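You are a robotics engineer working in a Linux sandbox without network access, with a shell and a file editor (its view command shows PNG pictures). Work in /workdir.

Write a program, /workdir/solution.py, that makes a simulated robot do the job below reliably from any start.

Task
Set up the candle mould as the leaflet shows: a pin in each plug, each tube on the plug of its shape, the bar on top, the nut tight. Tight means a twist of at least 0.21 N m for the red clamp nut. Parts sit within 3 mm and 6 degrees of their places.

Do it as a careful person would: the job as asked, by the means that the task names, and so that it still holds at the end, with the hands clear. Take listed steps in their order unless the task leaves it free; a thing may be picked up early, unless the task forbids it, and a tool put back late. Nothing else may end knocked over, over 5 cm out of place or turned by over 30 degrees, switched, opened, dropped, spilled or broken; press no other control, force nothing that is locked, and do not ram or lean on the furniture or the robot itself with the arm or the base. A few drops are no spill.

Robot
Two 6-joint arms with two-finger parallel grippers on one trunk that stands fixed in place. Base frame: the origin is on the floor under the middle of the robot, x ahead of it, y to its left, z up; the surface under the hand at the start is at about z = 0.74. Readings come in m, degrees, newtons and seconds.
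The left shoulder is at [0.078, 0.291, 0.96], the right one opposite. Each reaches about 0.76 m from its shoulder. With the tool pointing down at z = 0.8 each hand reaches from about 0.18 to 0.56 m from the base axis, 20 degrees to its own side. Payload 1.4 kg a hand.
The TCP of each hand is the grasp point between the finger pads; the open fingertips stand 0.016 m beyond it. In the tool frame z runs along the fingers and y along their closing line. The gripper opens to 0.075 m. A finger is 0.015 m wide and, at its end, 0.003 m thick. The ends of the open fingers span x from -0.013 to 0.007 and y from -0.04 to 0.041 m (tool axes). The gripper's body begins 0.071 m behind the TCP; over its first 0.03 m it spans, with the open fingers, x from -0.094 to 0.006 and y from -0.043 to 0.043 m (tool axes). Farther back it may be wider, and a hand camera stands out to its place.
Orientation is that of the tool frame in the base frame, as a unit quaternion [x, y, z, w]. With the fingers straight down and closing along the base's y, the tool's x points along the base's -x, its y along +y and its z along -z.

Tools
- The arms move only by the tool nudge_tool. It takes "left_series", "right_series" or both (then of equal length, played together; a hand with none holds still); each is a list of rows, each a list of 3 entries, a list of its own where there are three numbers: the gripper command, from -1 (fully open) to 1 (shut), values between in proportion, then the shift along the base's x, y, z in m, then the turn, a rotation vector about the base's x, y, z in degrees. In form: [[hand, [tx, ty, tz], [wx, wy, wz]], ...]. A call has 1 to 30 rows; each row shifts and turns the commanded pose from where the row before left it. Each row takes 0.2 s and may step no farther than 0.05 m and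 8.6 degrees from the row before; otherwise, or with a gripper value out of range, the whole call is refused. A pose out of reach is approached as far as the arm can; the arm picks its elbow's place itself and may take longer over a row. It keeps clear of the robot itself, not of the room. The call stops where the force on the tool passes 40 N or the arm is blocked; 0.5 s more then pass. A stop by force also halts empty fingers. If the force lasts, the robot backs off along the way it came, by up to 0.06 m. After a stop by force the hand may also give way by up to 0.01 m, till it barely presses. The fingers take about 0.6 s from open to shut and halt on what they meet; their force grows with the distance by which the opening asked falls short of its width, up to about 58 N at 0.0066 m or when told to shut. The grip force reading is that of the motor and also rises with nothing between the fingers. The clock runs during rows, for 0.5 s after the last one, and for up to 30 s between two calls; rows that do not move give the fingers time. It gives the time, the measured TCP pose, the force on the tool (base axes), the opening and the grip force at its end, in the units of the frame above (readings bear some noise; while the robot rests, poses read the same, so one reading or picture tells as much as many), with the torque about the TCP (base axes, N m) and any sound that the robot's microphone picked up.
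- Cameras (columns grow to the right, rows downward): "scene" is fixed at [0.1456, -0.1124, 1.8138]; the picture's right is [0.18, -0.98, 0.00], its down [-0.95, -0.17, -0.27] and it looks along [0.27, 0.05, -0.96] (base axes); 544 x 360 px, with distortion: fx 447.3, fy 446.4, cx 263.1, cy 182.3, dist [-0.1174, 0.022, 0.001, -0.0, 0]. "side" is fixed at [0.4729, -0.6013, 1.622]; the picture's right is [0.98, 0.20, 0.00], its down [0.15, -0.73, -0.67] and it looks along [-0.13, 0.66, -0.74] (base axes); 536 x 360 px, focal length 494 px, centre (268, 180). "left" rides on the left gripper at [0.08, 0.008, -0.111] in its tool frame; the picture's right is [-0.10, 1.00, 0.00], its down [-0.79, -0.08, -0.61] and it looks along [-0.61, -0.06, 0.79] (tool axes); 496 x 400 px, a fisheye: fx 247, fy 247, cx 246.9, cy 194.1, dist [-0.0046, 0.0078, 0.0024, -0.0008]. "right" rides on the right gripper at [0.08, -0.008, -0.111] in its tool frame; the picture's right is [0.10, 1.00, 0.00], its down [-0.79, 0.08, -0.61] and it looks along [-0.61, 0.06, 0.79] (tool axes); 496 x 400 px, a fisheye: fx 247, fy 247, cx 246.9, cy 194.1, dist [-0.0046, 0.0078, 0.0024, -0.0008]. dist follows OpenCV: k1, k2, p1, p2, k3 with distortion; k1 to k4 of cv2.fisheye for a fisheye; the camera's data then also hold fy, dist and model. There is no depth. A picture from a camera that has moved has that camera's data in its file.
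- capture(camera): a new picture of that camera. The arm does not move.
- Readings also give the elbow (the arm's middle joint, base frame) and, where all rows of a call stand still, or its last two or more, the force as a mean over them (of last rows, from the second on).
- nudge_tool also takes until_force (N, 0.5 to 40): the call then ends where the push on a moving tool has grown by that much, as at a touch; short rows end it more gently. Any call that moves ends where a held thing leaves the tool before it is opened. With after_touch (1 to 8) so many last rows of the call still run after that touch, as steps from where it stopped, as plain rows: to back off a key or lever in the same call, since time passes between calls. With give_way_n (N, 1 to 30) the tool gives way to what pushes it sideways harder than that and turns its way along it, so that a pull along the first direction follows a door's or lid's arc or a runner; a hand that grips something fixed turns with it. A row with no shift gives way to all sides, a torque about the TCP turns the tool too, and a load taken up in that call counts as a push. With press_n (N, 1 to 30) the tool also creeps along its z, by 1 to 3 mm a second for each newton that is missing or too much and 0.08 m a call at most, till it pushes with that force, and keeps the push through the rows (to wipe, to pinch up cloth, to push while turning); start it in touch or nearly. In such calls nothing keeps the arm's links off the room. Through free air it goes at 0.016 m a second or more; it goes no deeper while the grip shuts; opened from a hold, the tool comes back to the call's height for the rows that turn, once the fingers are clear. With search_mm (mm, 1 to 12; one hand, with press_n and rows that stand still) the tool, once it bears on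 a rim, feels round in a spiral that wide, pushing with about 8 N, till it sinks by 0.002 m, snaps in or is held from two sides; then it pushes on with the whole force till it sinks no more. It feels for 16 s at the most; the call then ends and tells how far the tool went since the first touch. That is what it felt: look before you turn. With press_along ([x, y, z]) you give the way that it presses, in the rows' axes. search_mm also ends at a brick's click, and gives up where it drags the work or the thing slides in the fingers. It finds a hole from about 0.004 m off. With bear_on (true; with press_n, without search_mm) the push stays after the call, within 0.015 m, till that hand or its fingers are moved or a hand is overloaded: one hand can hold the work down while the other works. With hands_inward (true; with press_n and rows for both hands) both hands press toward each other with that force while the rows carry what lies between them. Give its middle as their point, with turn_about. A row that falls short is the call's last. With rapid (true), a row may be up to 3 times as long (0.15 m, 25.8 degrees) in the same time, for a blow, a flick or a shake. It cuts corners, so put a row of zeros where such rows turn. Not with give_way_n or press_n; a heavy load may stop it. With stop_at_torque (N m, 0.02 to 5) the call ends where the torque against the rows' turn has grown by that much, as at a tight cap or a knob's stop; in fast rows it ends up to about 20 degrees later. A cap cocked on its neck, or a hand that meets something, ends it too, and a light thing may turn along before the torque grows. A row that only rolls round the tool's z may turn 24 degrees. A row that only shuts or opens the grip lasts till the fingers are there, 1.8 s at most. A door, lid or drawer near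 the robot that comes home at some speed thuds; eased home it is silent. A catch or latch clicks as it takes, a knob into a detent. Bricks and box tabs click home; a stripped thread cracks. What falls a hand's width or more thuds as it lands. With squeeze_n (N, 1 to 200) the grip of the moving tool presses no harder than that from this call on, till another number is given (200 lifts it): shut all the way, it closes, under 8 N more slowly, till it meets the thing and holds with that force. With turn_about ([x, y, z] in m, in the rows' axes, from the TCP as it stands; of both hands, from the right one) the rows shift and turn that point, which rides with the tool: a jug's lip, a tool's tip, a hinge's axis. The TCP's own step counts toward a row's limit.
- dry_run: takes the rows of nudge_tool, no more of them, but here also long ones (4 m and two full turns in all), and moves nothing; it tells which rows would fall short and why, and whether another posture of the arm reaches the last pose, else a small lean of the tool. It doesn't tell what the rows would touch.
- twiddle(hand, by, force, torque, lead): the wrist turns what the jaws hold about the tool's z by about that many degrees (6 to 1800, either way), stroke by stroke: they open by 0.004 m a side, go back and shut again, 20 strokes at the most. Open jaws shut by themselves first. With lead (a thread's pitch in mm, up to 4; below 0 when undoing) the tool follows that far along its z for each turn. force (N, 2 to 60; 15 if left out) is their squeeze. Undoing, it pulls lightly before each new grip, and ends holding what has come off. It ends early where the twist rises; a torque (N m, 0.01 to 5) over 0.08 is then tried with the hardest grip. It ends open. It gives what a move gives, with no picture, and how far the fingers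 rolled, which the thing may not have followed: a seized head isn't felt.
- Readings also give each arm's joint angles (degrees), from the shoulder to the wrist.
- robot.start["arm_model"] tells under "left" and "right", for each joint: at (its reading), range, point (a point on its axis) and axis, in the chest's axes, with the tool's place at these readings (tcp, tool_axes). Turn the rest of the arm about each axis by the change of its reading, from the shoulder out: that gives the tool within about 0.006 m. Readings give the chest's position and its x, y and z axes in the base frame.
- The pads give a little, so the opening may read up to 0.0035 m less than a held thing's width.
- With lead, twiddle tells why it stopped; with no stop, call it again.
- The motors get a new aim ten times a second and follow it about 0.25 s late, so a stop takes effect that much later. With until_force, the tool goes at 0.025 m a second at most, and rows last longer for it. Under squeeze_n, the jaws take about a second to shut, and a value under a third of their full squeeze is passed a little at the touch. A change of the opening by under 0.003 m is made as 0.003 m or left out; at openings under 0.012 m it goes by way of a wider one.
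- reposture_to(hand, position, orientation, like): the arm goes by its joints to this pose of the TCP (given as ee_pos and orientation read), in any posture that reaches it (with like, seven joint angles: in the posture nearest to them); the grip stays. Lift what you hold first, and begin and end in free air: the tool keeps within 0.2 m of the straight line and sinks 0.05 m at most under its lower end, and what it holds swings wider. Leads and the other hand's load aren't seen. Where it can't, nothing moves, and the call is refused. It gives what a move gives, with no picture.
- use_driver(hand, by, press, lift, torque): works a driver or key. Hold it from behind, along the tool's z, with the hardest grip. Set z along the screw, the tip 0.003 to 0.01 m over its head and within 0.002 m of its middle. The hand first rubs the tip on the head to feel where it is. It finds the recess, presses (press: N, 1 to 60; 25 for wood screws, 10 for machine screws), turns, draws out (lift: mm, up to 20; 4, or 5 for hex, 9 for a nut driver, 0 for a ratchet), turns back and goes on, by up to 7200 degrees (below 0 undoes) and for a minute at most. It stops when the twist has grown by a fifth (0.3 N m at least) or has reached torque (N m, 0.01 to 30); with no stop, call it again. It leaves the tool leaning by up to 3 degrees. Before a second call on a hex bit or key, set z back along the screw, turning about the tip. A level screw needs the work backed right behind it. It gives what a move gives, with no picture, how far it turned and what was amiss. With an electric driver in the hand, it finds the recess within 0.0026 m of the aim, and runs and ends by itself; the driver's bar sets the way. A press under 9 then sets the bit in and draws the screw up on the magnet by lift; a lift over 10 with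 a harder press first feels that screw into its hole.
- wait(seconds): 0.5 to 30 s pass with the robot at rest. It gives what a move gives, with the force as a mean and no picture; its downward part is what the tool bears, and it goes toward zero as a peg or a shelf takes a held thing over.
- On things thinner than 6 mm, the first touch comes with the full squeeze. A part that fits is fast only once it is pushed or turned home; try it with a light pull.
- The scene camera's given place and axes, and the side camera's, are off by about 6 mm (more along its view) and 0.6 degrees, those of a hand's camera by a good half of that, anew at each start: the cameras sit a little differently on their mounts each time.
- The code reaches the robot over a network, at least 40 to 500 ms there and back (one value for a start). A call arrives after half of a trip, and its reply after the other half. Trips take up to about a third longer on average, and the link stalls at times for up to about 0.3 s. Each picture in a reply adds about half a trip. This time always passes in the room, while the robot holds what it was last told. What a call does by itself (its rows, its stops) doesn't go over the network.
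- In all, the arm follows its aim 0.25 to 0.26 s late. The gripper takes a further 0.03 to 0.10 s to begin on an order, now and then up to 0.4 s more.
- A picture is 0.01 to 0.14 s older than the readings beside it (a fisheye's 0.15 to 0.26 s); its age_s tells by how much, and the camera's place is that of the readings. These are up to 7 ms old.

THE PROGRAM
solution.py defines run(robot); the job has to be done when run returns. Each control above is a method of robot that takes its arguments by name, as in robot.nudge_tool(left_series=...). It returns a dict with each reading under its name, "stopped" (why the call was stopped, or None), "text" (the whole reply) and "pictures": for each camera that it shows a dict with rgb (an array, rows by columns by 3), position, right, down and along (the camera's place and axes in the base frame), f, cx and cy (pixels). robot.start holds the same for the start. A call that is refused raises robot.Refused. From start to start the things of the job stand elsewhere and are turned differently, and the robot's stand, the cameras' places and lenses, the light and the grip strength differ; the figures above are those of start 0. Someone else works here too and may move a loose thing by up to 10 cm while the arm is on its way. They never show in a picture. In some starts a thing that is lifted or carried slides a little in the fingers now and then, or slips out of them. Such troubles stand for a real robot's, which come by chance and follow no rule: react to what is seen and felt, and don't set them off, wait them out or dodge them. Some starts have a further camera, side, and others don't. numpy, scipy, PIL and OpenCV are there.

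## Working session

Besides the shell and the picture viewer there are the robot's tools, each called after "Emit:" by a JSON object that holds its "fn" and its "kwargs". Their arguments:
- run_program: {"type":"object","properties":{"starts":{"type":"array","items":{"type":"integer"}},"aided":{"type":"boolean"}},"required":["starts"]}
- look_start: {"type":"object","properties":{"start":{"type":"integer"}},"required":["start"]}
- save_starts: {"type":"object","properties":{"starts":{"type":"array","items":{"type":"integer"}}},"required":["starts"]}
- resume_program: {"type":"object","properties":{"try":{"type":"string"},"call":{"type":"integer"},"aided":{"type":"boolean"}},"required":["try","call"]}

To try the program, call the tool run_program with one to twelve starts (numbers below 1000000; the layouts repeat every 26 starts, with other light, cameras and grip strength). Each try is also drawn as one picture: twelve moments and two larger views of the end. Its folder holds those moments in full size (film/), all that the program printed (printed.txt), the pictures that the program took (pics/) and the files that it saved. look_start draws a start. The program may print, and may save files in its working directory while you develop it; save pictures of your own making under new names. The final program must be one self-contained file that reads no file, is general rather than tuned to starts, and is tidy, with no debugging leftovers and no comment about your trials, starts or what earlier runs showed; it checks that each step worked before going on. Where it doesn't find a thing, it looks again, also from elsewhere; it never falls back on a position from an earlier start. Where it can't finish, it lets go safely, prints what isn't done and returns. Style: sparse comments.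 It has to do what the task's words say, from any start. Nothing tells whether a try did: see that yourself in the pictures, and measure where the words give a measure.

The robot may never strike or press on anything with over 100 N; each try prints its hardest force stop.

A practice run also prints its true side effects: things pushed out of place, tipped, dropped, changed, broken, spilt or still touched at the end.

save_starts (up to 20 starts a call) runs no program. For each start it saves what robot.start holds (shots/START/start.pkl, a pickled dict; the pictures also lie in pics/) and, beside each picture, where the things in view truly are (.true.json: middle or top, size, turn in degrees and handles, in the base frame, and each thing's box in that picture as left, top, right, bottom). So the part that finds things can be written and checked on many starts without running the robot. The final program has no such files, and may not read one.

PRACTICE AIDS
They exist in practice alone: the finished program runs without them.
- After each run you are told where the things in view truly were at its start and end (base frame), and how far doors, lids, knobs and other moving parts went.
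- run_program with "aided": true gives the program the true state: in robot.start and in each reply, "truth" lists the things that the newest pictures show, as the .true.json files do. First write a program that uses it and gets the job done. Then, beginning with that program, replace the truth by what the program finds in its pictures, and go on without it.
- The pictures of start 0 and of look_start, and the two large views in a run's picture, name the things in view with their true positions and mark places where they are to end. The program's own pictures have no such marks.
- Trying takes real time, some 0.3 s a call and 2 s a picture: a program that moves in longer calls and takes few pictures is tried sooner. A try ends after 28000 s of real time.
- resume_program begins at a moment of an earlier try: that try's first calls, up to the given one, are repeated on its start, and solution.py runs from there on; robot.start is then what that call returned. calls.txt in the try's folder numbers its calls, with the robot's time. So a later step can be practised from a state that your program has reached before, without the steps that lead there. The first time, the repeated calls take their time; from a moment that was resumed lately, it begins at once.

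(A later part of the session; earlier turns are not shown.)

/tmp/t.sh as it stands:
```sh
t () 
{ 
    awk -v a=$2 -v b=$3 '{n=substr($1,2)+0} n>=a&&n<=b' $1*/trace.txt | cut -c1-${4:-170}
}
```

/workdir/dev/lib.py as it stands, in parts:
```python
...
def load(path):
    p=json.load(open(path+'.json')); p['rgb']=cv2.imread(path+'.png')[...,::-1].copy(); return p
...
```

Emit:
{"fn": "run_program", "kwargs": {"starts": [2,3,4,10,13,18,19,5,6,7,8,9], "aided": true}}

```text
start 2: the program ran to its end; ended at 1262 s after 570 calls; force stops 0; side effects: none; picture: runs/022_start2/film.png
truly, at the start (base frame, m): wick pin middle [0.38, -0.137, 0.793], turned -91.0 degrees; wick pin middle [0.416, -0.138, 0.793], turned -91.0 degrees; wick pin middle [0.452, -0.139, 0.793], turned -91.0 degrees; wick pin middle [0.488, -0.14, 0.793], turned -91.0 degrees; round mould tube middle [0.436, 0.225, 0.775], turned -139.0 degrees; square mould tube middle [0.642, 0.305, 0.775], turned 155.0 degrees; oval mould tube middle [0.561, 0.245, 0.775], turned -8.0 degrees; hexagonal mould tube middle [0.485, 0.305, 0.775], turned -118.0 degrees; wick bar middle [0.374, 0.048, 0.745], turned 98.0 degrees; red clamp nut middle [0.607, -0.093, 0.747], turned -137.0 degrees; orange ring tile middle [0.399, -0.427, 0.754], turned -82.0 degrees; indigo ring tile middle [0.399, -0.515, 0.754], turned -82.0 degrees; green ring tile middle [0.399, -0.339, 0.754], turned -98.0 degrees; yellow ring tile middle [0.473, -0.427, 0.754], turned -98.0 degrees; magenta ring tile middle [0.473, -0.515, 0.754], turned -98.0 degrees; teal ring tile middle [0.473, -0.339, 0.754], turned -86.0 degrees
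truly, at the end (base frame, m): wick pin middle [0.529, -0.055, 0.805], turned -76.0 degrees; wick pin middle [0.529, 0.001, 0.805], turned -75.0 degrees; wick pin middle [0.529, 0.089, 0.805], turned -90.0 degrees; wick pin middle [0.529, 0.145, 0.805], turned -76.0 degrees; round mould tube middle [0.53, 0.145, 0.795], turned 161.0 degrees; square mould tube middle [0.53, 0.089, 0.795], turned 90.0 degrees; oval mould tube middle [0.53, 0.001, 0.795], turned 90.0 degrees; hexagonal mould tube middle [0.53, -0.055, 0.795], turned -90.0 degrees; wick bar middle [0.53, 0.045, 0.835], turned -90.0 degrees; red clamp nut middle [0.53, 0.045, 0.847], turned -131.0 degrees; indigo ring tile middle [0.399, -0.515, 0.754], turned -82.0 degrees; orange ring tile middle [0.399, -0.427, 0.754], turned -82.0 degrees; green ring tile middle [0.399, -0.339, 0.754], turned -98.0 degrees; magenta ring tile middle [0.473, -0.515, 0.754], turned -98.0 degrees; yellow ring tile middle [0.473, -0.427, 0.754], turned -98.0 degrees; teal ring tile middle [0.473, -0.339, 0.754], turned -86.0 degrees
[226 480s] ! slip [('hexagonal', [0.485, 0.305, 0.775], 0)] hand [481.1 313.1 793.7]
[226 480s] ! trouble the hexagonal tube slipped out of the fingers
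[335 696s] ! straight [2. 2.]/2 | [-4. -2.]/3 | [-2. -0.]/1 | [-2. -2.]/2
[570 1262s] DONE pin 1.0/0/1 pin 1.0/0/1 pin 1.0/0/2 pin 1.0/0/2 squ 0.2/0/0 ova 0.2/0/0 rou 0.2/0/0 hex 0.2/0/0 bar 0.2/0/0 nut 0.3/0/0

start 3: the program ran to its end; ended at 690 s after 321 calls; force stops 0; side effects: none; picture: runs/022_start3/film.png
truly, at the start (base frame, m): wick pin middle [0.44, -0.191, 0.793], turned -96.0 degrees; wick pin middle [0.476, -0.195, 0.793], turned -96.0 degrees; wick pin middle [0.512, -0.198, 0.793], turned -96.0 degrees; wick pin middle [0.548, -0.202, 0.793], turned -96.0 degrees; round mould tube middle [0.472, 0.197, 0.775], turned -5.0 degrees; square mould tube middle [0.542, 0.207, 0.775], turned -42.0 degrees; oval mould tube middle [0.619, 0.004, 0.775], turned 122.0 degrees; hexagonal mould tube middle [0.384, 0.259, 0.775], turned -27.0 degrees; wick bar middle [0.374, -0.087, 0.745], turned -98.0 degrees; red clamp nut middle [0.477, -0.28, 0.747], turned -178.0 degrees; orange ring tile middle [0.399, -0.477, 0.754], turned -82.0 degrees; indigo ring tile middle [0.399, -0.565, 0.754], turned -82.0 degrees; green ring tile middle [0.399, -0.389, 0.754], turned -98.0 degrees; yellow ring tile middle [0.473, -0.477, 0.754], turned -98.0 degrees; magenta ring tile middle [0.473, -0.565, 0.754], turned -98.0 degrees; teal ring tile middle [0.473, -0.389, 0.754], turned -86.0 degrees
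truly, at the end (base frame, m): wick pin middle [0.529, -0.105, 0.805], turned -75.0 degrees; wick pin middle [0.528, -0.049, 0.805], turned -75.0 degrees; wick pin middle [0.529, 0.039, 0.805], turned -75.0 degrees; wick pin middle [0.529, 0.094, 0.805], turned -74.0 degrees; round mould tube middle [0.53, 0.095, 0.795], turned -79.0 degrees; square mould tube middle [0.53, 0.039, 0.795], turned -90.0 degrees; oval mould tube middle [0.53, -0.049, 0.795], turned 91.0 degrees; hexagonal mould tube middle [0.358, 0.226, 0.761], turned -147.0 degrees; wick bar middle [0.374, -0.087, 0.745], turned -98.0 degrees; red clamp nut middle [0.477, -0.28, 0.747], turned -178.0 degrees; wick pin block middle [0.491, -0.197, 0.753], turned -96.0 degrees; candle mould base middle [0.53, -0.005, 0.796], turned -90.0 degrees; teal ring tile middle [0.473, -0.389, 0.754], turned -86.0 degrees; green ring tile middle [0.399, -0.389, 0.754], turned -98.0 degrees; violet ring tile middle [0.547, -0.389, 0.754], turned -90.0 degrees; leaflet middle [0.761, -0.005, 0.873], turned -90.0 degrees
[174 367s] ! slip [('oval moul', [0.618, 0.003, 0.775], 0)] hand [614.2  -4.  804.4]
[174 367s] ! trouble the oval tube slipped out of the fingers
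[255 532s] ! slip [('hexagonal', [0.355, 0.226, 0.763], 90)] hand [382.9 254.  832.5]
[255 532s] ! trouble the right arm was stopped on its way
[287 611s] ! trouble the hexagonal tube was not found
[319 690s] ! trouble the hexagonal tube was not found
[319 690s] !  |     ~~~~~~~~~~~^^ |   File "solution.py", line 1582, in review |     self.find(part) |     ~~~~~~~~~^^^^^^ |   File "solution.py", line 1414, in find |     raise Trouble('the %s was not found' % part.name) | <run_path>.Trouble: the hexagonal tu

start 4: the program ran to its end; ended at 1053 s after 499 calls; force stops 0; side effects: none; picture: runs/022_start4/film.png
truly, at the start (base frame, m): wick pin middle [0.376, -0.024, 0.793], turned -145.0 degrees; wick pin middle [0.397, -0.053, 0.793], turned -145.0 degrees; wick pin middle [0.418, -0.083, 0.793], turned -145.0 degrees; wick pin middle [0.438, -0.112, 0.793], turned -145.0 degrees; round mould tube middle [0.398, 0.075, 0.775], turned 152.0 degrees; square mould tube middle [0.769, 0.143, 0.775], turned 98.0 degrees; oval mould tube middle [0.537, -0.127, 0.775], turned -49.0 degrees; hexagonal mould tube middle [0.742, 0.239, 0.775], turned 11.0 degrees; wick bar middle [0.567, 0.135, 0.745], turned -131.0 degrees; red clamp nut middle [0.596, -0.069, 0.747], turned -112.0 degrees; teal ring tile middle [0.272, -0.185, 0.754], turned -131.0 degrees; green ring tile middle [0.219, -0.133, 0.754], turned -143.0 degrees; violet ring tile middle [0.324, -0.238, 0.754], turned -135.0 degrees; wick pin block middle [0.408, -0.066, 0.753], turned -145.0 degrees; yellow ring tile middle [0.209, -0.247, 0.754], turned -143.0 degrees; orange ring tile middle [0.157, -0.195, 0.754], turned -127.0 degrees
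truly, at the end (base frame, m): wick pin middle [0.653, 0.115, 0.805], turned -105.0 degrees; wick pin middle [0.615, 0.076, 0.805], turned -120.0 degrees; wick pin middle [0.552, 0.014, 0.805], turned -121.0 degrees; wick pin middle [0.513, -0.023, 0.805], turned -134.0 degrees; round mould tube middle [0.654, 0.117, 0.795], turned 121.0 degrees; square mould tube middle [0.615, 0.077, 0.795], turned 45.0 degrees; oval mould tube middle [0.552, 0.015, 0.795], turned 43.0 degrees; hexagonal mould tube middle [0.513, -0.025, 0.795], turned 45.0 degrees; wick bar middle [0.567, 0.135, 0.745], turned -131.0 degrees; red clamp nut middle [0.477, 0.131, 0.747], turned -84.0 degrees; candle mould base middle [0.583, 0.046, 0.796], turned -135.0 degrees; leaflet middle [0.746, -0.117, 0.873], turned -135.0 degrees; leaflet middle [0.22, -0.644, 0.873], turned -135.0 degrees; wick pin block middle [0.406, -0.067, 0.753], turned -145.0 degrees; amber ring tile middle [0.252, -0.414, 0.754], turned -135.0 degrees; vermilion ring tile middle [0.2, -0.362, 0.754], turned -139.0 degrees
[58 152s] ! staged
[89 227s] ! staged
[377 827s] ! trouble there is no grasp for the pin
[433 932s] ! trouble there is no grasp for the pin
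[497 1052s] ! trouble there is no grasp for the pin
[497 1052s] !    grasp = self.approach(pin, pin.T) |   File "solution.py", line 1819, in g |     r=f(s,*a,**k) |   File "solution.py", line 1446, in approach |     raise Trouble('there is no grasp for the %s' % part.name) | <run_path>.Trouble: there is no gras

start 10: the program ran to its end; ended at 672 s after 289 calls; force stops 0; side effects: none; picture: runs/022_start10/film.png
truly, at the start (base frame, m): wick pin middle [0.393, -0.204, 0.793], turned -86.0 degrees; wick pin middle [0.429, -0.202, 0.793], turned -86.0 degrees; wick pin middle [0.465, -0.199, 0.793], turned -86.0 degrees; wick pin middle [0.5, -0.196, 0.793], turned -86.0 degrees; round mould tube middle [0.464, 0.187, 0.775], turned 4.0 degrees; square mould tube middle [0.542, 0.257, 0.775], turned 46.0 degrees; oval mould tube middle [0.609, 0.227, 0.775], turned 6.0 degrees; hexagonal mould tube middle [0.393, 0.26, 0.775], turned 113.0 degrees; wick bar middle [0.424, -0.008, 0.745], turned -104.0 degrees; red clamp nut middle [0.615, 0.01, 0.747], turned -66.0 degrees; orange ring tile middle [0.399, -0.477, 0.754], turned -82.0 degrees; green ring tile middle [0.399, -0.389, 0.754], turned -98.0 degrees; indigo ring tile middle [0.399, -0.565, 0.754], turned -82.0 degrees; yellow ring tile middle [0.473, -0.477, 0.754], turned -98.0 degrees; teal ring tile middle [0.473, -0.389, 0.754], turned -86.0 degrees; magenta ring tile middle [0.473, -0.565, 0.754], turned -98.0 degrees
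truly, at the end (base frame, m): wick pin middle [0.529, 0.095, 0.805], turned -30.0 degrees; wick pin middle [0.529, 0.039, 0.805], turned -60.0 degrees; wick pin middle [0.529, -0.049, 0.805], turned -75.0 degrees; wick pin middle [0.529, -0.106, 0.805], turned -75.0 degrees; round mould tube middle [0.464, 0.187, 0.775], turned 4.0 degrees; square mould tube middle [0.53, 0.039, 0.795], turned -1.0 degrees; oval mould tube middle [0.386, 0.152, 0.775], turned 43.0 degrees; hexagonal mould tube middle [0.393, 0.26, 0.775], turned 113.0 degrees; wick bar middle [0.424, -0.008, 0.745], turned -104.0 degrees; red clamp nut middle [0.39, 0.07, 0.747], turned -65.0 degrees; candle mould base middle [0.53, -0.005, 0.796], turned -90.0 degrees; wick pin block middle [0.443, -0.197, 0.753], turned -87.0 degrees; leaflet middle [0.754, 0.013, 0.873], turned -90.0 degrees
[51 140s] ! trouble the nut is not where it was
[65 176s] ! trouble the nut is not where it was
[94 246s] ! staged
[116 303s] ! staged
[263 620s] ! trouble the oval tube is not between the fingers
[276 647s] ! trouble the oval tube is not between the fingers
[287 670s] ! trouble the oval tube is not where it was
[287 670s] ! ^^^^^^^^^^^ |   File "solution.py", line 1463, in seize |     stayed = self.sight(hand, part, 0) |   File "solution.py", line 1435, in sight |     raise Trouble('the %s is not where it was' % thing.name) | <run_path>.Trouble: the oval tube is not

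start 13: the program ran to its end; ended at 1361 s after 658 calls; force stops 0; side effects: none; picture: runs/022_start13/film.png
truly, at the start (base frame, m): wick pin middle [0.481, -0.136, 0.793], turned -98.0 degrees; wick pin middle [0.517, -0.142, 0.793], turned -98.0 degrees; wick pin middle [0.552, -0.147, 0.793], turned -98.0 degrees; wick pin middle [0.588, -0.152, 0.793], turned -98.0 degrees; round mould tube middle [0.431, 0.35, 0.775], turned 91.0 degrees; square mould tube middle [0.399, 0.214, 0.775], turned -75.0 degrees; oval mould tube middle [0.595, 0.332, 0.775], turned -15.0 degrees; hexagonal mould tube middle [0.517, 0.375, 0.775], turned -112.0 degrees; wick bar middle [0.414, -0.05, 0.745], turned -96.0 degrees; red clamp nut middle [0.441, 0.115, 0.747], turned 88.0 degrees; indigo ring tile middle [0.399, -0.465, 0.754], turned -82.0 degrees; orange ring tile middle [0.399, -0.377, 0.754], turned -82.0 degrees; green ring tile middle [0.399, -0.289, 0.754], turned -98.0 degrees; magenta ring tile middle [0.473, -0.465, 0.754], turned -98.0 degrees; yellow ring tile middle [0.473, -0.377, 0.754], turned -98.0 degrees; candle mould base middle [0.53, 0.095, 0.796], turned -90.0 degrees
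truly, at the end (base frame, m): wick pin middle [0.529, -0.005, 0.805], turned -74.0 degrees; wick pin middle [0.531, 0.05, 0.805], turned -76.0 degrees; wick pin middle [0.531, 0.138, 0.805], turned -89.0 degrees; wick pin middle [0.53, 0.194, 0.805], turned -91.0 degrees; round mould tube middle [0.53, 0.195, 0.795], turned -12.0 degrees; square mould tube middle [0.53, 0.139, 0.795], turned -179.0 degrees; oval mould tube middle [0.53, 0.051, 0.795], turned -90.0 degrees; hexagonal mould tube middle [0.53, -0.005, 0.795], turned 151.0 degrees; wick bar middle [0.531, 0.095, 0.835], turned -90.0 degrees; red clamp nut middle [0.53, 0.095, 0.847], turned 71.0 degrees; indigo ring tile middle [0.399, -0.465, 0.754], turned -82.0 degrees; orange ring tile middle [0.399, -0.377, 0.754], turned -82.0 degrees; magenta ring tile middle [0.473, -0.465, 0.754], turned -98.0 degrees; green ring tile middle [0.399, -0.289, 0.754], turned -98.0 degrees; yellow ring tile middle [0.473, -0.377, 0.754], turned -98.0 degrees
[191 403s] ! moved oval mould tube [0.595, 0.332, 0.775] -> [0.599, 0.331, 0.775] -15.0 -15.0 tilt 0
[331 669s] ! straight [-2.  0.]/1 | [-0.  2.]/2 | [-2.  0.]/2 | [-2.  4.]/3
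[367 738s] ! staged
[367 738s] ! trouble the bar does not go on
[444 879s] ! straight [2. 2.]/2 | [-2.  2.]/1 | [-2.  0.]/1 | [-0.  0.]/1
[658 1360s] DONE pin 1.0/0/1 pin 1.4/0/2 pin 1.4/0/2 pin 1.0/0/1 squ 0.2/1/0 ova 0.2/0/0 rou 0.2/0/0 hex 0.2/1/0 bar 1.0/0/0 nut 0.3/0/0

start 18: the program ran to its end; ended at 1143 s after 545 calls; force stops 0; side effects: none; picture: runs/022_start18/film.png
truly, at the start (base frame, m): wick pin middle [0.486, -0.032, 0.793], turned -120.0 degrees; wick pin middle [0.517, -0.051, 0.793], turned -120.0 degrees; wick pin middle [0.548, -0.069, 0.793], turned -120.0 degrees; wick pin middle [0.579, -0.087, 0.793], turned -120.0 degrees; round mould tube middle [0.43, 0.483, 0.775], turned 51.0 degrees; square mould tube middle [0.699, 0.44, 0.775], turned -155.0 degrees; oval mould tube middle [0.386, 0.242, 0.775], turned -178.0 degrees; hexagonal mould tube middle [0.562, 0.408, 0.775], turned 12.0 degrees; wick bar middle [0.449, 0.274, 0.745], turned -86.0 degrees; red clamp nut middle [0.374, 0.064, 0.747], turned 36.0 degrees; indigo ring tile middle [0.399, -0.365, 0.754], turned -82.0 degrees; orange ring tile middle [0.399, -0.277, 0.754], turned -82.0 degrees; magenta ring tile middle [0.473, -0.365, 0.754], turned -98.0 degrees; yellow ring tile middle [0.473, -0.277, 0.754], turned -98.0 degrees; green ring tile middle [0.399, -0.189, 0.754], turned -98.0 degrees; vermilion ring tile middle [0.547, -0.365, 0.754], turned -94.0 degrees
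truly, at the end (base frame, m): wick pin middle [0.528, 0.295, 0.805], turned -89.0 degrees; wick pin middle [0.529, 0.239, 0.805], turned -105.0 degrees; wick pin middle [0.529, 0.151, 0.805], turned -90.0 degrees; wick pin middle [0.529, 0.095, 0.805], turned -122.0 degrees; round mould tube middle [0.53, 0.296, 0.795], turned -55.0 degrees; square mould tube middle [0.529, 0.239, 0.795], turned 90.0 degrees; oval mould tube middle [0.529, 0.152, 0.795], turned -90.0 degrees; hexagonal mould tube middle [0.529, 0.096, 0.795], turned -30.0 degrees; wick bar middle [0.529, 0.195, 0.835], turned -90.0 degrees; red clamp nut middle [0.53, 0.196, 0.847], turned 36.0 degrees; indigo ring tile middle [0.399, -0.365, 0.754], turned -82.0 degrees; magenta ring tile middle [0.473, -0.365, 0.754], turned -98.0 degrees; orange ring tile middle [0.399, -0.277, 0.754], turned -82.0 degrees
[58 147s] ! staged
[333 660s] ! straight [-2.  2.]/2 | [-2. -0.]/2 | [-0.  4.]/2 | [2. 2.]/3
[545 1143s] DONE pin 2.2/0/2 pin 1.4/0/2 pin 1.4/0/1 pin 1.4/0/1 squ 1.4/0/0 ova 1.0/0/0 rou 0.2/0/0 hex 1.0/0/0 bar 1.4/0/0 nut 0.3/0/0

start 19: the program ran to its end; ended at 1386 s after 658 calls; force stops 0; side effects: none; picture: runs/022_start19/film.png
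truly, at the start (base frame, m): wick pin middle [0.409, -0.115, 0.793], turned -158.0 degrees; wick pin middle [0.423, -0.149, 0.793], turned -158.0 degrees; wick pin middle [0.437, -0.182, 0.793], turned -158.0 degrees; wick pin middle [0.45, -0.215, 0.793], turned -158.0 degrees; round mould tube middle [0.513, 0.113, 0.775], turned 27.0 degrees; square mould tube middle [0.748, 0.107, 0.775], turned -52.0 degrees; oval mould tube middle [0.593, 0.211, 0.775], turned -98.0 degrees; hexagonal mould tube middle [0.715, 0.194, 0.775], turned -124.0 degrees; wick bar middle [0.52, 0.033, 0.745], turned -131.0 degrees; red clamp nut middle [0.333, -0.198, 0.747], turned 169.0 degrees; amber ring tile middle [0.252, -0.485, 0.754], turned -135.0 degrees; blue ring tile middle [0.314, -0.423, 0.754], turned -139.0 degrees; vermilion ring tile middle [0.2, -0.433, 0.754], turned -139.0 degrees; lime ring tile middle [0.262, -0.371, 0.754], turned -135.0 degrees; magenta ring tile middle [0.147, -0.38, 0.754], turned -143.0 degrees; red ring tile middle [0.376, -0.361, 0.754], turned -131.0 degrees
truly, at the end (base frame, m): wick pin middle [0.655, 0.045, 0.805], turned -94.0 degrees; wick pin middle [0.614, 0.006, 0.805], turned -134.0 degrees; wick pin middle [0.551, -0.055, 0.805], turned -149.0 degrees; wick pin middle [0.511, -0.094, 0.805], turned -135.0 degrees; round mould tube middle [0.654, 0.046, 0.795], turned -3.0 degrees; square mould tube middle [0.615, 0.007, 0.795], turned -45.0 degrees; oval mould tube middle [0.552, -0.055, 0.795], turned -134.0 degrees; hexagonal mould tube middle [0.513, -0.095, 0.795], turned -135.0 degrees; wick bar middle [0.583, -0.024, 0.835], turned -136.0 degrees; red clamp nut middle [0.583, -0.025, 0.847], turned -160.0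 degrees; amber ring tile middle [0.252, -0.485, 0.754], turned -135.0 degrees; leaflet middle [0.22, -0.715, 0.873], turned -135.0 degrees; vermilion ring tile middle [0.2, -0.433, 0.754], turned -139.0 degrees; blue ring tile middle [0.314, -0.423, 0.754], turned -139.0 degrees; lime ring tile middle [0.262, -0.371, 0.754], turned -135.0 degrees; magenta ring tile middle [0.147, -0.38, 0.754], turned -143.0 degrees
[47 124s] ! trouble the square tube is not between the fingers
[74 188s] ! staged
[137 302s] ! trouble the pin does not go in
[423 851s] ! straight [1. 1.]/2 | [-1.  1.]/3 | [1. 1.]/1 | [2. 1.]/1
[658 1386s] DONE pin 1.5/0/2 pin 0.3/0/0 pin 1.4/0/2 pin 2.2/0/3 squ 1.3/0/0 ova 1.1/1/0 rou 0.5/0/0 hex 1.0/0/0 bar 1.0/179/0 nut 0.3/0/0

start 5: the program ran to its end; ended at 1024 s after 467 calls; force stops 0; side effects: none; picture: runs/022_start5/film.png
truly, at the start (base frame, m): wick pin middle [0.408, -0.15, 0.793], turned -96.0 degrees; wick pin middle [0.444, -0.153, 0.793], turned -96.0 degrees; wick pin middle [0.479, -0.157, 0.793], turned -96.0 degrees; wick pin middle [0.515, -0.16, 0.793], turned -96.0 degrees; round mould tube middle [0.525, 0.236, 0.775], turned 152.0 degrees; square mould tube middle [0.573, 0.317, 0.775], turned 62.0 degrees; oval mould tube middle [0.355, 0.279, 0.775], turned -74.0 degrees; hexagonal mould tube middle [0.443, 0.245, 0.775], turned -5.0 degrees; wick bar middle [0.327, 0.081, 0.745], turned 81.0 degrees; red clamp nut middle [0.571, -0.272, 0.747], turned 48.0 degrees; orange ring tile middle [0.349, -0.427, 0.754], turned -82.0 degrees; indigo ring tile middle [0.349, -0.515, 0.754], turned -82.0 degrees; green ring tile middle [0.349, -0.339, 0.754], turned -98.0 degrees; yellow ring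 tile middle [0.423, -0.427, 0.754], turned -98.0 degrees; magenta ring tile middle [0.423, -0.515, 0.754], turned -98.0 degrees; teal ring tile middle [0.423, -0.339, 0.754], turned -86.0 degrees
truly, at the end (base frame, m): wick pin middle [0.479, -0.054, 0.805], turned -59.0 degrees; wick pin middle [0.48, 0.002, 0.805], turned -62.0 degrees; wick pin middle [0.481, 0.089, 0.805], turned -91.0 degrees; wick pin middle [0.481, 0.145, 0.805], turned -75.0 degrees; round mould tube middle [0.48, 0.145, 0.795], turned 77.0 degrees; square mould tube middle [0.48, 0.089, 0.795], turned 0.0 degrees; oval mould tube middle [0.48, 0.001, 0.795], turned -90.0 degrees; hexagonal mould tube middle [0.48, -0.055, 0.795], turned -30.0 degrees; wick bar middle [0.48, 0.045, 0.835], turned 90.0 degrees; red clamp nut middle [0.571, -0.272, 0.747], turned 48.0 degrees; red ring tile middle [0.571, -0.339, 0.754], turned -86.0 degrees; violet ring tile middle [0.497, -0.339, 0.754], turned -90.0 degrees; teal ring tile middle [0.423, -0.339, 0.754], turned -86.0 degrees; blue ring tile middle [0.571, -0.427, 0.754], turned -94.0 degrees; wick pin block middle [0.458, -0.155, 0.753], turned -95.0 degrees; lime ring tile middle [0.497, -0.427, 0.754], turned -90.0 degrees
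[271 612s] ! trouble the hexagonal tube does not go on
[366 810s] ! straight [-2.  2.]/2 | [2. 2.]/2 | [-2.  0.]/1 | [-2. -2.]/3
[445 987s] ! trouble the nut is not where it was
[455 1005s] ! trouble the nut is not where it was
[465 1023s] ! trouble the nut is not where it was
[465 1023s] ! ~~~~^^^^^^^^^^^^^ |   File "solution.py", line 1463, in seize |     stayed = self.sight(hand, part, 0) |   File "solution.py", line 1435, in sight |     raise Trouble('the %s is not where it was' % thing.name) | <run_path>.Trouble: the nut is not

start 6: the program ran to its end; ended at 1377 s after 702 calls; force stops 0; side effects: none; picture: runs/022_start6/film.png
truly, at the start (base frame, m): wick pin middle [0.397, -0.196, 0.793], turned -73.0 degrees; wick pin middle [0.431, -0.185, 0.793], turned -73.0 degrees; wick pin middle [0.466, -0.175, 0.793], turned -73.0 degrees; wick pin middle [0.5, -0.164, 0.793], turned -73.0 degrees; round mould tube middle [0.351, 0.289, 0.775], turned 129.0 degrees; square mould tube middle [0.597, 0.311, 0.775], turned -159.0 degrees; oval mould tube middle [0.358, 0.221, 0.775], turned 87.0 degrees; hexagonal mould tube middle [0.454, 0.245, 0.775], turned -25.0 degrees; wick bar middle [0.395, 0.036, 0.745], turned -90.0 degrees; red clamp nut middle [0.325, 0.135, 0.747], turned 92.0 degrees; candle mould base middle [0.48, 0.045, 0.796], turned -90.0 degrees; wick pin block middle [0.447, -0.179, 0.753], turned -73.0 degrees; green ring tile middle [0.349, -0.339, 0.754], turned -98.0 degrees; teal ring tile middle [0.423, -0.339, 0.754], turned -86.0 degrees; violet ring tile middle [0.497, -0.339, 0.754], turned -90.0 degrees; orange ring tile middle [0.349, -0.427, 0.754], turned -82.0 degrees
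truly, at the end (base frame, m): wick pin middle [0.478, 0.145, 0.805], turned -44.0 degrees; wick pin middle [0.481, 0.089, 0.805], turned -80.0 degrees; wick pin middle [0.481, 0.001, 0.805], turned -63.0 degrees; wick pin middle [0.478, -0.055, 0.805], turned -64.0 degrees; round mould tube middle [0.48, 0.145, 0.795], turned 40.0 degrees; square mould tube middle [0.48, 0.089, 0.795], turned 90.0 degrees; oval mould tube middle [0.48, 0.001, 0.795], turned 91.0 degrees; hexagonal mould tube middle [0.48, -0.055, 0.795], turned -30.0 degrees; wick bar middle [0.397, 0.035, 0.745], turned -90.0 degrees; red clamp nut middle [0.325, 0.135, 0.747], turned 92.0 degrees; candle mould base middle [0.48, 0.045, 0.796], turned -90.0 degrees; wick pin block middle [0.445, -0.18, 0.753], turned -72.0 degrees; leaflet middle [0.711, 0.045, 0.873], turned -90.0 degrees; indigo ring tile middle [0.349, -0.515, 0.754], turned -82.0 degrees; orange ring tile middle [0.349, -0.427, 0.754], turned -82.0 degrees; green ring tile middle [0.349, -0.339, 0.754], turned -98.0 degrees
[216 444s] ! moved hexagonal mould tube [0.454, 0.245, 0.775] -> [0.392, 0.229, 0.775] -25.0 -31.0 tilt 0
[319 635s] ! straight [ 0. -2.]/1 | [ 0. -0.]/1 | [-2.  0.]/2 | [-2. -2.]/2
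[375 744s] ! staged
[375 744s] ! trouble the bar does not go on
[461 903s] ! straight [-2. -2.]/3 | [ 0. -2.]/1 | [-0. -2.]/2 | [ 2. -2.]/2
[542 1067s] ! staged
[542 1067s] ! trouble the bar does not go on
[619 1212s] ! straight [0. 4.]/3 | [-2. -4.]/2 | [-2. -2.]/2 | [2. 0.]/1
[700 1376s] ! staged
[700 1376s] ! trouble the bar does not go on
[700 1376s] ! Traceback (most recent call last): |   File "solution.py", line 1901, in run |     try: f(*a); break |          ~^^^^ |   File "solution.py", line 1690, in set_bar |     raise Trouble('the bar does not go on') | <run_path>.Trouble: the bar does n

start 7: the program ran to its end; ended at 1762 s after 729 calls; force stops 0; side effects: none; picture: runs/022_start7/film.png
truly, at the start (base frame, m): wick pin middle [0.403, -0.18, 0.793], turned -110.0 degrees; wick pin middle [0.437, -0.193, 0.793], turned -110.0 degrees; wick pin middle [0.47, -0.205, 0.793], turned -110.0 degrees; wick pin middle [0.504, -0.218, 0.793], turned -110.0 degrees; round mould tube middle [0.564, 0.079, 0.775], turned 177.0 degrees; square mould tube middle [0.385, 0.258, 0.775], turned -17.0 degrees; oval mould tube middle [0.678, 0.303, 0.775], turned -87.0 degrees; hexagonal mould tube middle [0.509, 0.267, 0.775], turned 140.0 degrees; wick bar middle [0.384, -0.004, 0.745], turned -82.0 degrees; red clamp nut middle [0.568, 0.002, 0.747], turned 162.0 degrees; orange ring tile middle [0.349, -0.427, 0.754], turned -82.0 degrees; indigo ring tile middle [0.349, -0.515, 0.754], turned -82.0 degrees; green ring tile middle [0.349, -0.339, 0.754], turned -98.0 degrees; yellow ring tile middle [0.423, -0.427, 0.754], turned -98.0 degrees; magenta ring tile middle [0.423, -0.515, 0.754], turned -98.0 degrees; candle mould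 base middle [0.48, 0.045, 0.796], turned -90.0 degrees
truly, at the end (base frame, m): wick pin middle [0.481, 0.146, 0.805], turned -61.0 degrees; wick pin middle [0.48, 0.088, 0.805], turned -93.0 degrees; wick pin middle [0.479, 0.002, 0.805], turned -75.0 degrees; wick pin middle [0.478, -0.054, 0.805], turned -91.0 degrees; round mould tube middle [0.48, 0.145, 0.795], turned 102.0 degrees; square mould tube middle [0.48, 0.089, 0.795], turned -90.0 degrees; oval mould tube middle [0.48, 0.001, 0.795], turned -91.0 degrees; hexagonal mould tube middle [0.48, -0.055, 0.795], turned 90.0 degrees; wick bar middle [0.385, -0.003, 0.745], turned -82.0 degrees; red clamp nut middle [0.568, 0.002, 0.747], turned 162.0 degrees; candle mould base middle [0.48, 0.045, 0.796], turned -90.0 degrees; wick pin block middle [0.451, -0.199, 0.753], turned -110.0 degrees; leaflet middle [0.712, 0.045, 0.873], turned -90.0 degrees; indigo ring tile middle [0.349, -0.515, 0.754], turned -82.0 degrees; green ring tile middle [0.349, -0.339, 0.754], turned -98.0 degrees; teal ring tile middle [0.423, -0.339, 0.754], turned -86.0 degrees
[321 780s] ! straight [-2. -0.]/1 | [0. 2.]/2 | [0. 2.]/2 | [-2. -2.]/2
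[414 1007s] ! staged
[414 1007s] ! trouble the bar does not go on
[493 1191s] ! straight [-2. -0.]/2 | [4. 2.]/3 | [-2.  2.]/2 | [-2.  0.]/1
[571 1384s] ! staged
[571 1384s] ! trouble the bar does not go on
[644 1555s] ! straight [2. 2.]/3 | [2. 2.]/2 | [-2. -0.]/1 | [-2. -4.]/3
[727 1760s] ! staged
[727 1760s] ! trouble the bar does not go on
[727 1760s] ! Traceback (most recent call last): |   File "solution.py", line 1901, in run |     try: f(*a); break |          ~^^^^ |   File "solution.py", line 1690, in set_bar |     raise Trouble('the bar does not go on') | <run_path>.Trouble: the bar does n

start 8: the program ran to its end; ended at 1437 s after 698 calls; force stops 0; side effects: none; picture: runs/022_start8/film.png
truly, at the start (base frame, m): wick pin middle [0.364, -0.192, 0.793], turned -102.0 degrees; wick pin middle [0.399, -0.199, 0.793], turned -102.0 degrees; wick pin middle [0.434, -0.207, 0.793], turned -102.0 degrees; wick pin middle [0.47, -0.214, 0.793], turned -102.0 degrees; round mould tube middle [0.432, 0.268, 0.775], turned 111.0 degrees; square mould tube middle [0.552, 0.245, 0.775], turned -58.0 degrees; oval mould tube middle [0.553, 0.171, 0.775], turned -105.0 degrees; hexagonal mould tube middle [0.351, 0.221, 0.775], turned -87.0 degrees; wick bar middle [0.352, 0.035, 0.745], turned -83.0 degrees; red clamp nut middle [0.541, -0.261, 0.747], turned 30.0 degrees; orange ring tile middle [0.349, -0.477, 0.754], turned -82.0 degrees; green ring tile middle [0.349, -0.389, 0.754], turned -98.0 degrees; indigo ring tile middle [0.349, -0.565, 0.754], turned -82.0 degrees; yellow ring tile middle [0.423, -0.477, 0.754], turned -98.0 degrees; teal ring tile middle [0.423, -0.389, 0.754], turned -86.0 degrees; magenta ring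 tile middle [0.423, -0.565, 0.754], turned -98.0 degrees
truly, at the end (base frame, m): wick pin middle [0.481, -0.048, 0.805], turned -74.0 degrees; wick pin middle [0.48, 0.04, 0.805], turned -73.0 degrees; wick pin middle [0.481, 0.095, 0.805], turned -87.0 degrees; round mould tube middle [0.48, 0.095, 0.795], turned 22.0 degrees; square mould tube middle [0.48, 0.039, 0.795], turned -90.0 degrees; oval mould tube middle [0.48, -0.049, 0.795], turned -90.0 degrees; hexagonal mould tube middle [0.48, -0.105, 0.795], turned -90.0 degrees; wick bar middle [0.481, -0.004, 0.835], turned -90.0 degrees; red clamp nut middle [0.541, -0.261, 0.747], turned 30.0 degrees; violet ring tile middle [0.497, -0.389, 0.754], turned -90.0 degrees; red ring tile middle [0.571, -0.389, 0.754], turned -86.0 degrees; wick pin block middle [0.414, -0.202, 0.753], turned -102.0 degrees; teal ring tile middle [0.423, -0.389, 0.754], turned -86.0 degrees; lime ring tile middle [0.497, -0.477, 0.754], turned -90.0 degrees; blue ring tile middle [0.571, -0.477, 0.754], turned -94.0 degrees; green ring tile middle [0.349, -0.389, 0.754], turned -98.0 degrees
[315 652s] ! straight [-2.  2.]/2 | [2. 2.]/3 | [0. 0.]/0 | [-4. -0.]/3
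[401 836s] ! staged
[401 836s] ! trouble the bar does not go on
[478 994s] ! straight [0. 2.]/2 | [2. 2.]/3 | [-2.  0.]/1 | [-2. -2.]/2
[561 1172s] ! staged
[561 1172s] ! trouble the bar does not go on
[640 1330s] ! straight [2. 2.]/3 | [ 2. -2.]/2 | [2. 2.]/2 | [-2. -2.]/2
[678 1404s] ! trouble the nut is not where it was
[687 1420s] ! trouble the nut is not where it was
[696 1436s] ! trouble the nut is not where it was
[696 1436s] ! ~~~~^^^^^^^^^^^^^ |   File "solution.py", line 1463, in seize |     stayed = self.sight(hand, part, 0) |   File "solution.py", line 1435, in sight |     raise Trouble('the %s is not where it was' % thing.name) | <run_path>.Trouble: the nut is not

start 9: the program ran to its end; ended at 539 s after 245 calls; force stops 0; side effects: none; picture: runs/022_start9/film.png
truly, at the start (base frame, m): wick pin middle [0.377, -0.147, 0.793], turned -99.0 degrees; wick pin middle [0.413, -0.152, 0.793], turned -99.0 degrees; wick pin middle [0.448, -0.158, 0.793], turned -99.0 degrees; wick pin middle [0.484, -0.164, 0.793], turned -99.0 degrees; round mould tube middle [0.564, 0.143, 0.775], turned -28.0 degrees; square mould tube middle [0.407, 0.326, 0.775], turned -100.0 degrees; oval mould tube middle [0.552, 0.276, 0.775], turned 174.0 degrees; hexagonal mould tube middle [0.338, 0.215, 0.775], turned -46.0 degrees; wick bar middle [0.357, 0.033, 0.745], turned -101.0 degrees; red clamp nut middle [0.562, -0.145, 0.747], turned 150.0 degrees; wick pin block middle [0.43, -0.153, 0.753], turned -99.0 degrees; candle mould base middle [0.48, 0.045, 0.796], turned -90.0 degrees; green ring tile middle [0.349, -0.339, 0.754], turned -98.0 degrees; teal ring tile middle [0.423, -0.339, 0.754], turned -86.0 degrees; violet ring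 tile middle [0.497, -0.339, 0.754], turned -90.0 degrees; orange ring tile middle [0.349, -0.427, 0.754], turned -82.0 degrees
truly, at the end (base frame, m): wick pin middle [0.48, 0.144, 0.805], turned -60.0 degrees; wick pin middle [0.479, 0.088, 0.805], turned -91.0 degrees; wick pin middle [0.481, 0.001, 0.805], turned -60.0 degrees; wick pin middle [0.478, -0.054, 0.805], turned -90.0 degrees; round mould tube middle [0.48, 0.145, 0.795], turned -103.0 degrees; square mould tube middle [0.48, 0.089, 0.795], turned -180.0 degrees; oval mould tube middle [0.48, 0.001, 0.795], turned 88.0 degrees; hexagonal mould tube middle [0.338, 0.215, 0.775], turned -46.0 degrees; wick bar middle [0.357, 0.033, 0.745], turned -101.0 degrees; red clamp nut middle [0.562, -0.145, 0.747], turned 150.0 degrees; candle mould base middle [0.48, 0.045, 0.796], turned -90.0 degrees; wick pin block middle [0.428, -0.154, 0.753], turned -99.0 degrees; leaflet middle [0.711, 0.045, 0.873], turned -90.0 degrees
[216 486s] ! trouble the hexagonal tube is not between the fingers
[228 509s] ! trouble the hexagonal tube is not between the fingers
[243 538s] ! trouble the hexagonal tube is not between the fingers
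[243 538s] ! line 1475, in pick |     self.seize(part, grasp) |     ~~~~~~~~~~^^^^^^^^^^^^^ |   File "solution.py", line 1466, in seize |     raise Trouble('the %s is not between the fingers' % part.name) | <run_path>.Trouble: the hexagonal tube is not between
```

```bash
cd /workdir/dev; cat > pins4.py <<'E'
from show import *
import sys
run,a,b=sys.argv[1],*map(int,sys.argv[2:4]); off=int(sys.argv[4]) if len(sys.argv)>4 else 0
d=sorted(glob.glob(f'/workdir/runs/{run}*'))[0]; log,fits=pickle.load(open(d+'/log.pkl','rb'))
last=None
for c in range(a,min(b,len(log)+off)):
    n,k,r=log[c-off]
    t=sorted([t for t in r.get('truth',[]) if t['name']=='wick pin'],key=lambda t:t['centre'][1])
    if n=='capture': continue
    side='left' if 'left_series' in k else 'right'
    s=' '.join('(%d %d %d)/%d'%(*(np.array(x['centre'])*1e3).round(),x['tilt']) for x in t)
    print(c,'%.0f'%r['time'],side[0],len(k.get(side+'_series',[])),'gap %.1f'%(r[side+'_finger_gap']*1e3),(np.array(r[side+'_ee_pos'])*1e3).round(1),s if s!=last else '')
    last=s
E
grep -n "step 9" ../runs/022_start7/trace.txt | head -2; python3 pins4.py 022_start7 250 325
```

```text
440:[242 595s] ==== step 9 set_bar ['bar']
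250 622 r 6 gap 19.5 [476.6 -52.1 880.4] (479 -56 805)/3 (478 0 805)/3 (479 89 805)/2 (479 144 805)/3
251 624 r 6 gap 19.5 [479.8 -50.4 883. ] 
252 626 r 9 gap 19.5 [475.1 -50.9 856.5] 
253 629 r 6 gap 19.5 [478.3 -50.8 858.4] 
255 632 r 6 gap 19.5 [475.5 -50.5 856.5] 
256 634 r 6 gap 19.5 [474.4 -49.1 856.9] 
257 636 r 6 gap 19.5 [473.9 -49.3 858.9] 
258 638 r 6 gap 19.5 [476.  -49.6 857.6] 
259 640 r 2 gap 2.5 [476.5 -49.6 857.8] 
260 642 r 2 gap 20.5 [476.3 -49.2 857.7] (479 -57 805)/3 (478 0 805)/3 (479 89 805)/2 (479 144 805)/3
261 646 r 18 gap 20.5 [475.1 -43.4 856.3] 
263 649 r 6 gap 20.5 [475.8 -43.2 857.7] 
264 651 r 2 gap 2.5 [476.2 -43.2 857.6] (480 -55 805)/0 (478 0 805)/3 (479 89 805)/2 (479 144 805)/3
265 652 r 2 gap 20.5 [475.7 -43.7 857.3] (480 -56 805)/1 (478 0 805)/3 (479 89 805)/2 (479 144 805)/3
266 656 r 11 gap 20.5 [475.1 -44.2 897.5] 
267 657 r 2 gap 20.5 [475.1 -44.1 897.7] 
268 663 r 23 gap 20.5 [473.5   5.6 908.4] 
270 666 r 7 gap 20.5 [473.4   6.3 885. ] 
272 670 r 9 gap 20.5 [473.6   6.5 860.2] 
274 672 r 6 gap 20.5 [471.5   7.7 859.5] 
275 675 r 6 gap 20.5 [476.7   7.2 864.4] 
276 677 r 6 gap 20.5 [470.    6.2 860.1] 
277 679 r 6 gap 20.5 [475.8   6.  861.5] 
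278 681 r 2 gap 2.5 [475.6   6.1 861.4] (480 -56 805)/1 (479 -1 805)/3 (479 89 805)/2 (479 144 805)/3
279 682 r 2 gap 19.5 [475.8   5.9 861.4] (480 -56 805)/1 (479 0 805)/3 (479 89 805)/2 (479 144 805)/3
280 687 r 18 gap 19.5 [472.1  15.  857. ] 
282 690 r 6 gap 19.5 [473.6  13.9 856.4] 
283 692 r 6 gap 19.5 [473.   15.6 859.9] 
284 694 r 2 gap 2.5 [473.7  15.8 861.2] (480 -56 805)/1 (480 1 806)/1 (479 89 805)/2 (479 144 805)/3
285 695 r 2 gap 19.5 [474.6  16.9 861.6] (480 -56 805)/1 (479 1 805)/2 (479 89 805)/2 (479 144 805)/3
286 698 r 11 gap 19.5 [473.   16.6 898.8] 
287 706 r 30 gap 19.5 [ 244.5 -495.9 1074.9] 
288 707 r 3 gap 19.5 [ 233.8 -498.5 1076.5] 
289 710 l 2 gap 19.5 [ 224.   515.3 1076.6] 
290 716 l 29 gap 19.5 [478.7  78.4 908. ] 
292 720 l 8 gap 19.5 [476.3  83.3 883.2] 
294 723 l 8 gap 19.5 [477.3  84.  857.7] 
296 726 l 6 gap 19.5 [476.4  82.4 859.7] 
297 728 l 6 gap 19.5 [477.7  81.  857.6] 
298 730 l 2 gap 2.5 [477.7  81.  857.7] 
299 732 l 2 gap 20.5 [477.8  81.  857.7] 
300 736 l 18 gap 20.5 [479.8  87.4 856.9] 
302 739 l 2 gap 2.5 [480.   87.3 857.1] (480 -56 805)/1 (479 1 805)/2 (480 89 805)/0 (479 144 805)/3
303 741 l 2 gap 20.5 [480.   87.3 857.1] (480 -56 805)/1 (479 1 805)/2 (479 89 805)/2 (479 144 805)/3
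304 744 l 11 gap 20.5 [481.5  87.  898.2] 
305 746 l 2 gap 20.5 [481.6  86.9 898.3] 
306 751 l 23 gap 20.5 [476.5 139.1 909.6] 
308 755 l 8 gap 20.5 [476.3 141.2 884.2] 
310 758 l 9 gap 20.5 [477.8 140.8 858.2] 
312 760 l 2 gap 2.5 [477.8 141.  858.1] (480 -56 805)/1 (479 1 805)/2 (479 89 805)/2 (479 145 805)/2
313 762 l 2 gap 20.5 [477.3 141.6 856.2] (480 -56 805)/1 (479 1 805)/2 (479 89 805)/2 (478 145 805)/2
314 766 l 18 gap 20.5 [479.7 145.7 855.8] 
316 769 l 6 gap 20.5 [481.3 144.4 859.4] 
317 772 l 6 gap 20.5 [479.2 144.7 858.7] 
318 774 l 6 gap 20.5 [479.7 144.4 856.4] 
319 775 l 2 gap 2.5 [480.6 143.9 856.3] (480 -56 805)/1 (479 1 805)/2 (479 89 805)/2 (480 145 805)/0
320 777 l 2 gap 20.5 [480.5 143.4 856.4] (480 -56 805)/1 (479 1 805)/2 (479 89 805)/2 (481 144 805)/2
321 780 l 11 gap 20.5 [480.  143.9 895.5] 
323 783 l 2 gap 34.5 [480.1 144.3 896.8] 
324 787 l 16 gap 34.5 [378.5 -11.7 812.8] 
```

```bash
cd /workdir/runs; . /tmp/t.sh; t 022_start7 321 414 150 | grep -v "fit \|line True" | head -70; cat ../dev/x_bar.py
```

```text
[321 780s] ! straight [-2. -0.]/1 | [0. 2.]/2 | [0. 2.]/2 | [-2. -2.]/2
[323 783s]   gap 34.0 -> 34.5 force 0.0
[324 787s]   travel left [-1.   0.4 -1.1  0.1  0.3  0.1]
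[328 794s] grasp bar cost 2.9 left tilt 10 pinch [0.  0.  8.5] 
[333 803s]   gap 0.0 -> 17.3 force 58.1
[336 809s]  check [-50.9  95.6 -43.7  -0.5   0.2   7.8] gap 17.3 hold [ 1.1 -0.2  1.2 -0.1 -0.1 -0.1] err [-3.9 -0.4 -0.9] (8.0, 0)
[337 813s]   travel left [ 0.4 -0.5 -3.   0.1  0.1 -0.1]
[338 813s]  check [ 0.8 24.2 41.9 -0.2  0.1 -0.4] gap 17.3 hold [ 1.1 -0.2  1.2 -0.  -0.1 -0.1] err [-1.2  1.2 -2.3] (0.0, 1)
[341 820s]  check [ 0.2 21.3 31.9 -0.2  0.1 -0.2] gap 17.3 hold [ 1.1 -0.2  1.2 -0.  -0.1 -0.1] err [-1.8  1.3 -2.3] (0.0, 1)
[346 832s]  push to 13.0 [ 0.2  1.1 19.9  0.1 -0.  -0.1] F [5.5, -3.1, 1.0]
[347 837s]  turn at 19.9 True [ 0.   1.2 19.2  0.2 -0.1 -0. ] F [0.3, 0.5, 3.1] Tz -0.02
[350 842s]  check [ 0.  21.8 31.3 -0.1 -0.1 -0. ] gap 17.3 hold [ 1.1 -0.2  1.2 -0.  -0.1 -0.1] err [-2.   0.8 -1.9] (0.0, 1)
[355 855s]  push to 13.0 [-1.8 -1.4 19.1 -0.5  0.3 -0. ] F [5.1, -3.5, 5.8]
[356 860s]  turn at 19.1 True [-1.2 -0.5 18.9 -0.3  0.1 -0.1] F [2.2, -0.6, 4.4] Tz -0.02
[359 865s]  check [ 0.5 22.1 30.6  0.  -0.1  0.1] gap 17.3 hold [ 1.1 -0.2  1.2 -0.  -0.1 -0.1] err [-1.5  1.1 -1.6] (0.0, 1)
[364 878s]  push to 13.0 [-0.2 -2.2 19.8 -1.   0.5  0.1] F [4.8, -3.4, 1.2]
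[365 882s]  turn at 19.8 True [-0.3 -0.6 19.1 -0.2 -0.1 -0.4] F [2.3, -0.3, 2.9] Tz -0.01
[368 888s]  check [ 0.7 22.2 30.6  0.2 -0.1  0.2] gap 17.3 hold [ 1.1 -0.2  1.2 -0.  -0.1 -0.1] err [-1.3  1.2 -1.6] (0.0, 1)
[372 898s]  push to 13.0 [-0.4 -1.6 20.  -0.5  0.4  0. ] F [7.0, -4.5, 2.5]
[373 903s]  turn at 20.0 True [-0.4 -0.6 19.4 -0.2 -0.  -0.4] F [2.3, -1.0, 4.1] Tz -0.05
[377 910s]  check [ 1.1 21.3 31.2  0.   0.   0.1] gap 17.3 hold [ 1.1 -0.2  1.3 -0.  -0.1 -0.1] err [-1.9  1.3 -2. ] (0.0, 1)
[381 921s]  push to 13.0 [-1.1 -0.3 16.7 -0.2  0.2 -0. ] F [6.1, -3.5, 5.3]
[382 926s]  turn at 16.7 True [-1.4  0.8 17.4 -0.1  0.2 -0.4] F [5.1, -3.2, 1.5] Tz 0.0
[385 931s]  check [ 0.3 22.1 31.2 -0.3  0.  -0.2] gap 17.3 hold [ 1.1 -0.2  1.2 -0.  -0.1 -0.1] err [-1.7  1.1 -2. ] (0.0, 0)
[387 938s]  push to 13.0 [-0.  -2.2 19.  -0.5  0.3 -0. ] F [4.5, -3.4, 4.3]
[388 942s]  turn at 19.0 True [-0.7  0.  19.7 -0.3  0.2 -0.3] F [2.8, -2.8, 0.9] Tz -0.05
[391 947s]  check [ 0.6 21.9 30.1  0.1  0.1  0.1] gap 17.3 hold [ 1.1 -0.2  1.2 -0.  -0.2 -0.1] err [-1.4  0.9 -2.1] (0.0, 1)
[396 961s]  push to 13.0 [-1.7 -0.5 19.2 -0.5  0.3  0.1] F [6.0, -3.8, 5.3]
[397 965s]  turn at 19.2 True [-0.7  0.8 20.1 -0.1  0.1 -0.1] F [1.5, -0.8, -0.4] Tz -0.05
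[400 970s]  check [ 0.4 22.1 31.4  0.   0.1  0.1] gap 17.3 hold [ 1.1 -0.2  1.2 -0.  -0.2 -0.1] err [-1.6  1.1 -1.8] (0.0, 1)
[404 981s]  push to 13.0 [-0.4 -2.3 20.  -0.6  0.3  0.1] F [5.6, -3.4, 1.4]
[405 986s]  turn at 20.0 True [ 0.3  0.5 20.4 -0.  -0.1 -0.3] F [6.3, -4.0, 1.6] Tz -0.06
[407 992s]   travel left [-1.7 -1.9  1.9 -0.1 -0.1 -0. ]
[408 992s]  check [-2.   1.7 46.9 -0.2  0.  -0. ] gap 17.3 hold [ 1.  -0.2  1.2 -0.1 -0.2 -0.1] err [-1.7  0.5 -3.1] (8.0, 0)
[410 1000s]  push to -6.0 [-0.8 -1.6 -0.9 -0.2  0.3  0.1] F [-1.1, 0.2, 3.3]
[412 1003s]   gap 25.0 -> 25.3 force 0.1
[414 1007s] ! staged
[414 1007s] ! trouble the bar does not go on
WATCH=('wick bar','wick pin')
Bar.best_tilt=-15
def wiggle(self, grasp, push_x, yaw0):
    hand, t = grasp.hand, np.linspace(0, 1, 30)[1:]
    T = hand.T @ hand.hold
    R = self.base.T[:3,:3]
    G = self.base.T @ grasp.goal
    path=[]
    for s in t:
        B = pose(T[:3,3], rot(2, yaw0 + rad(4)*np.sin(4*np.pi*s)) @ G[:3,:3])
        path.append(hand.pushing(B @ inv(hand.hold), hand.hold[:3,3], R @ (push_x*min(1,3*s),0,-3)))
    hand.follow(path, free=False)
    return self.height(grasp)
Job.wiggle=lambda s,g,h,y: wiggle(s,g,h,y)
def set_bar(self):
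    grasp = self.pick(self.bar, pose((0, 0, Base.PLATE + 0.07)), 0.045)
    hand = grasp.hand
    self.travel(hand, hand.joints(self.base.T @ pose((0, 0.025, 0.045)) @ grasp.goal @ inv(hand.hold)))
    self.check(grasp)
    hand.settle(self.base.T @ pose((0, 0.022, 0.03)) @ grasp.goal @ inv(hand.hold),0.002)
    self.check(grasp)
    self.aim(grasp, 0.028, 0.002)
    self.aim(grasp, 0.025, 0.001)
    hand.look()
    h=self.push(grasp, 0.013)
    hand.look()
    for f in (2.5,-2.5,3.5,-3.5,4.5,-4.5):
        if h<0.016: break
        h=self.wiggle(grasp,f,0)
        hand.look()
    if h>=0.016: raise Trouble('bar stuck')
    self.push(grasp, 0.004)
    self.push(grasp, -0.004)
    hand.look()
    self.release(grasp, 0.05)
Job.set_bar=set_bar
_steps=Job.steps
Job.steps=lambda s:_steps(s)[:10]+[(s.finish,)]
```

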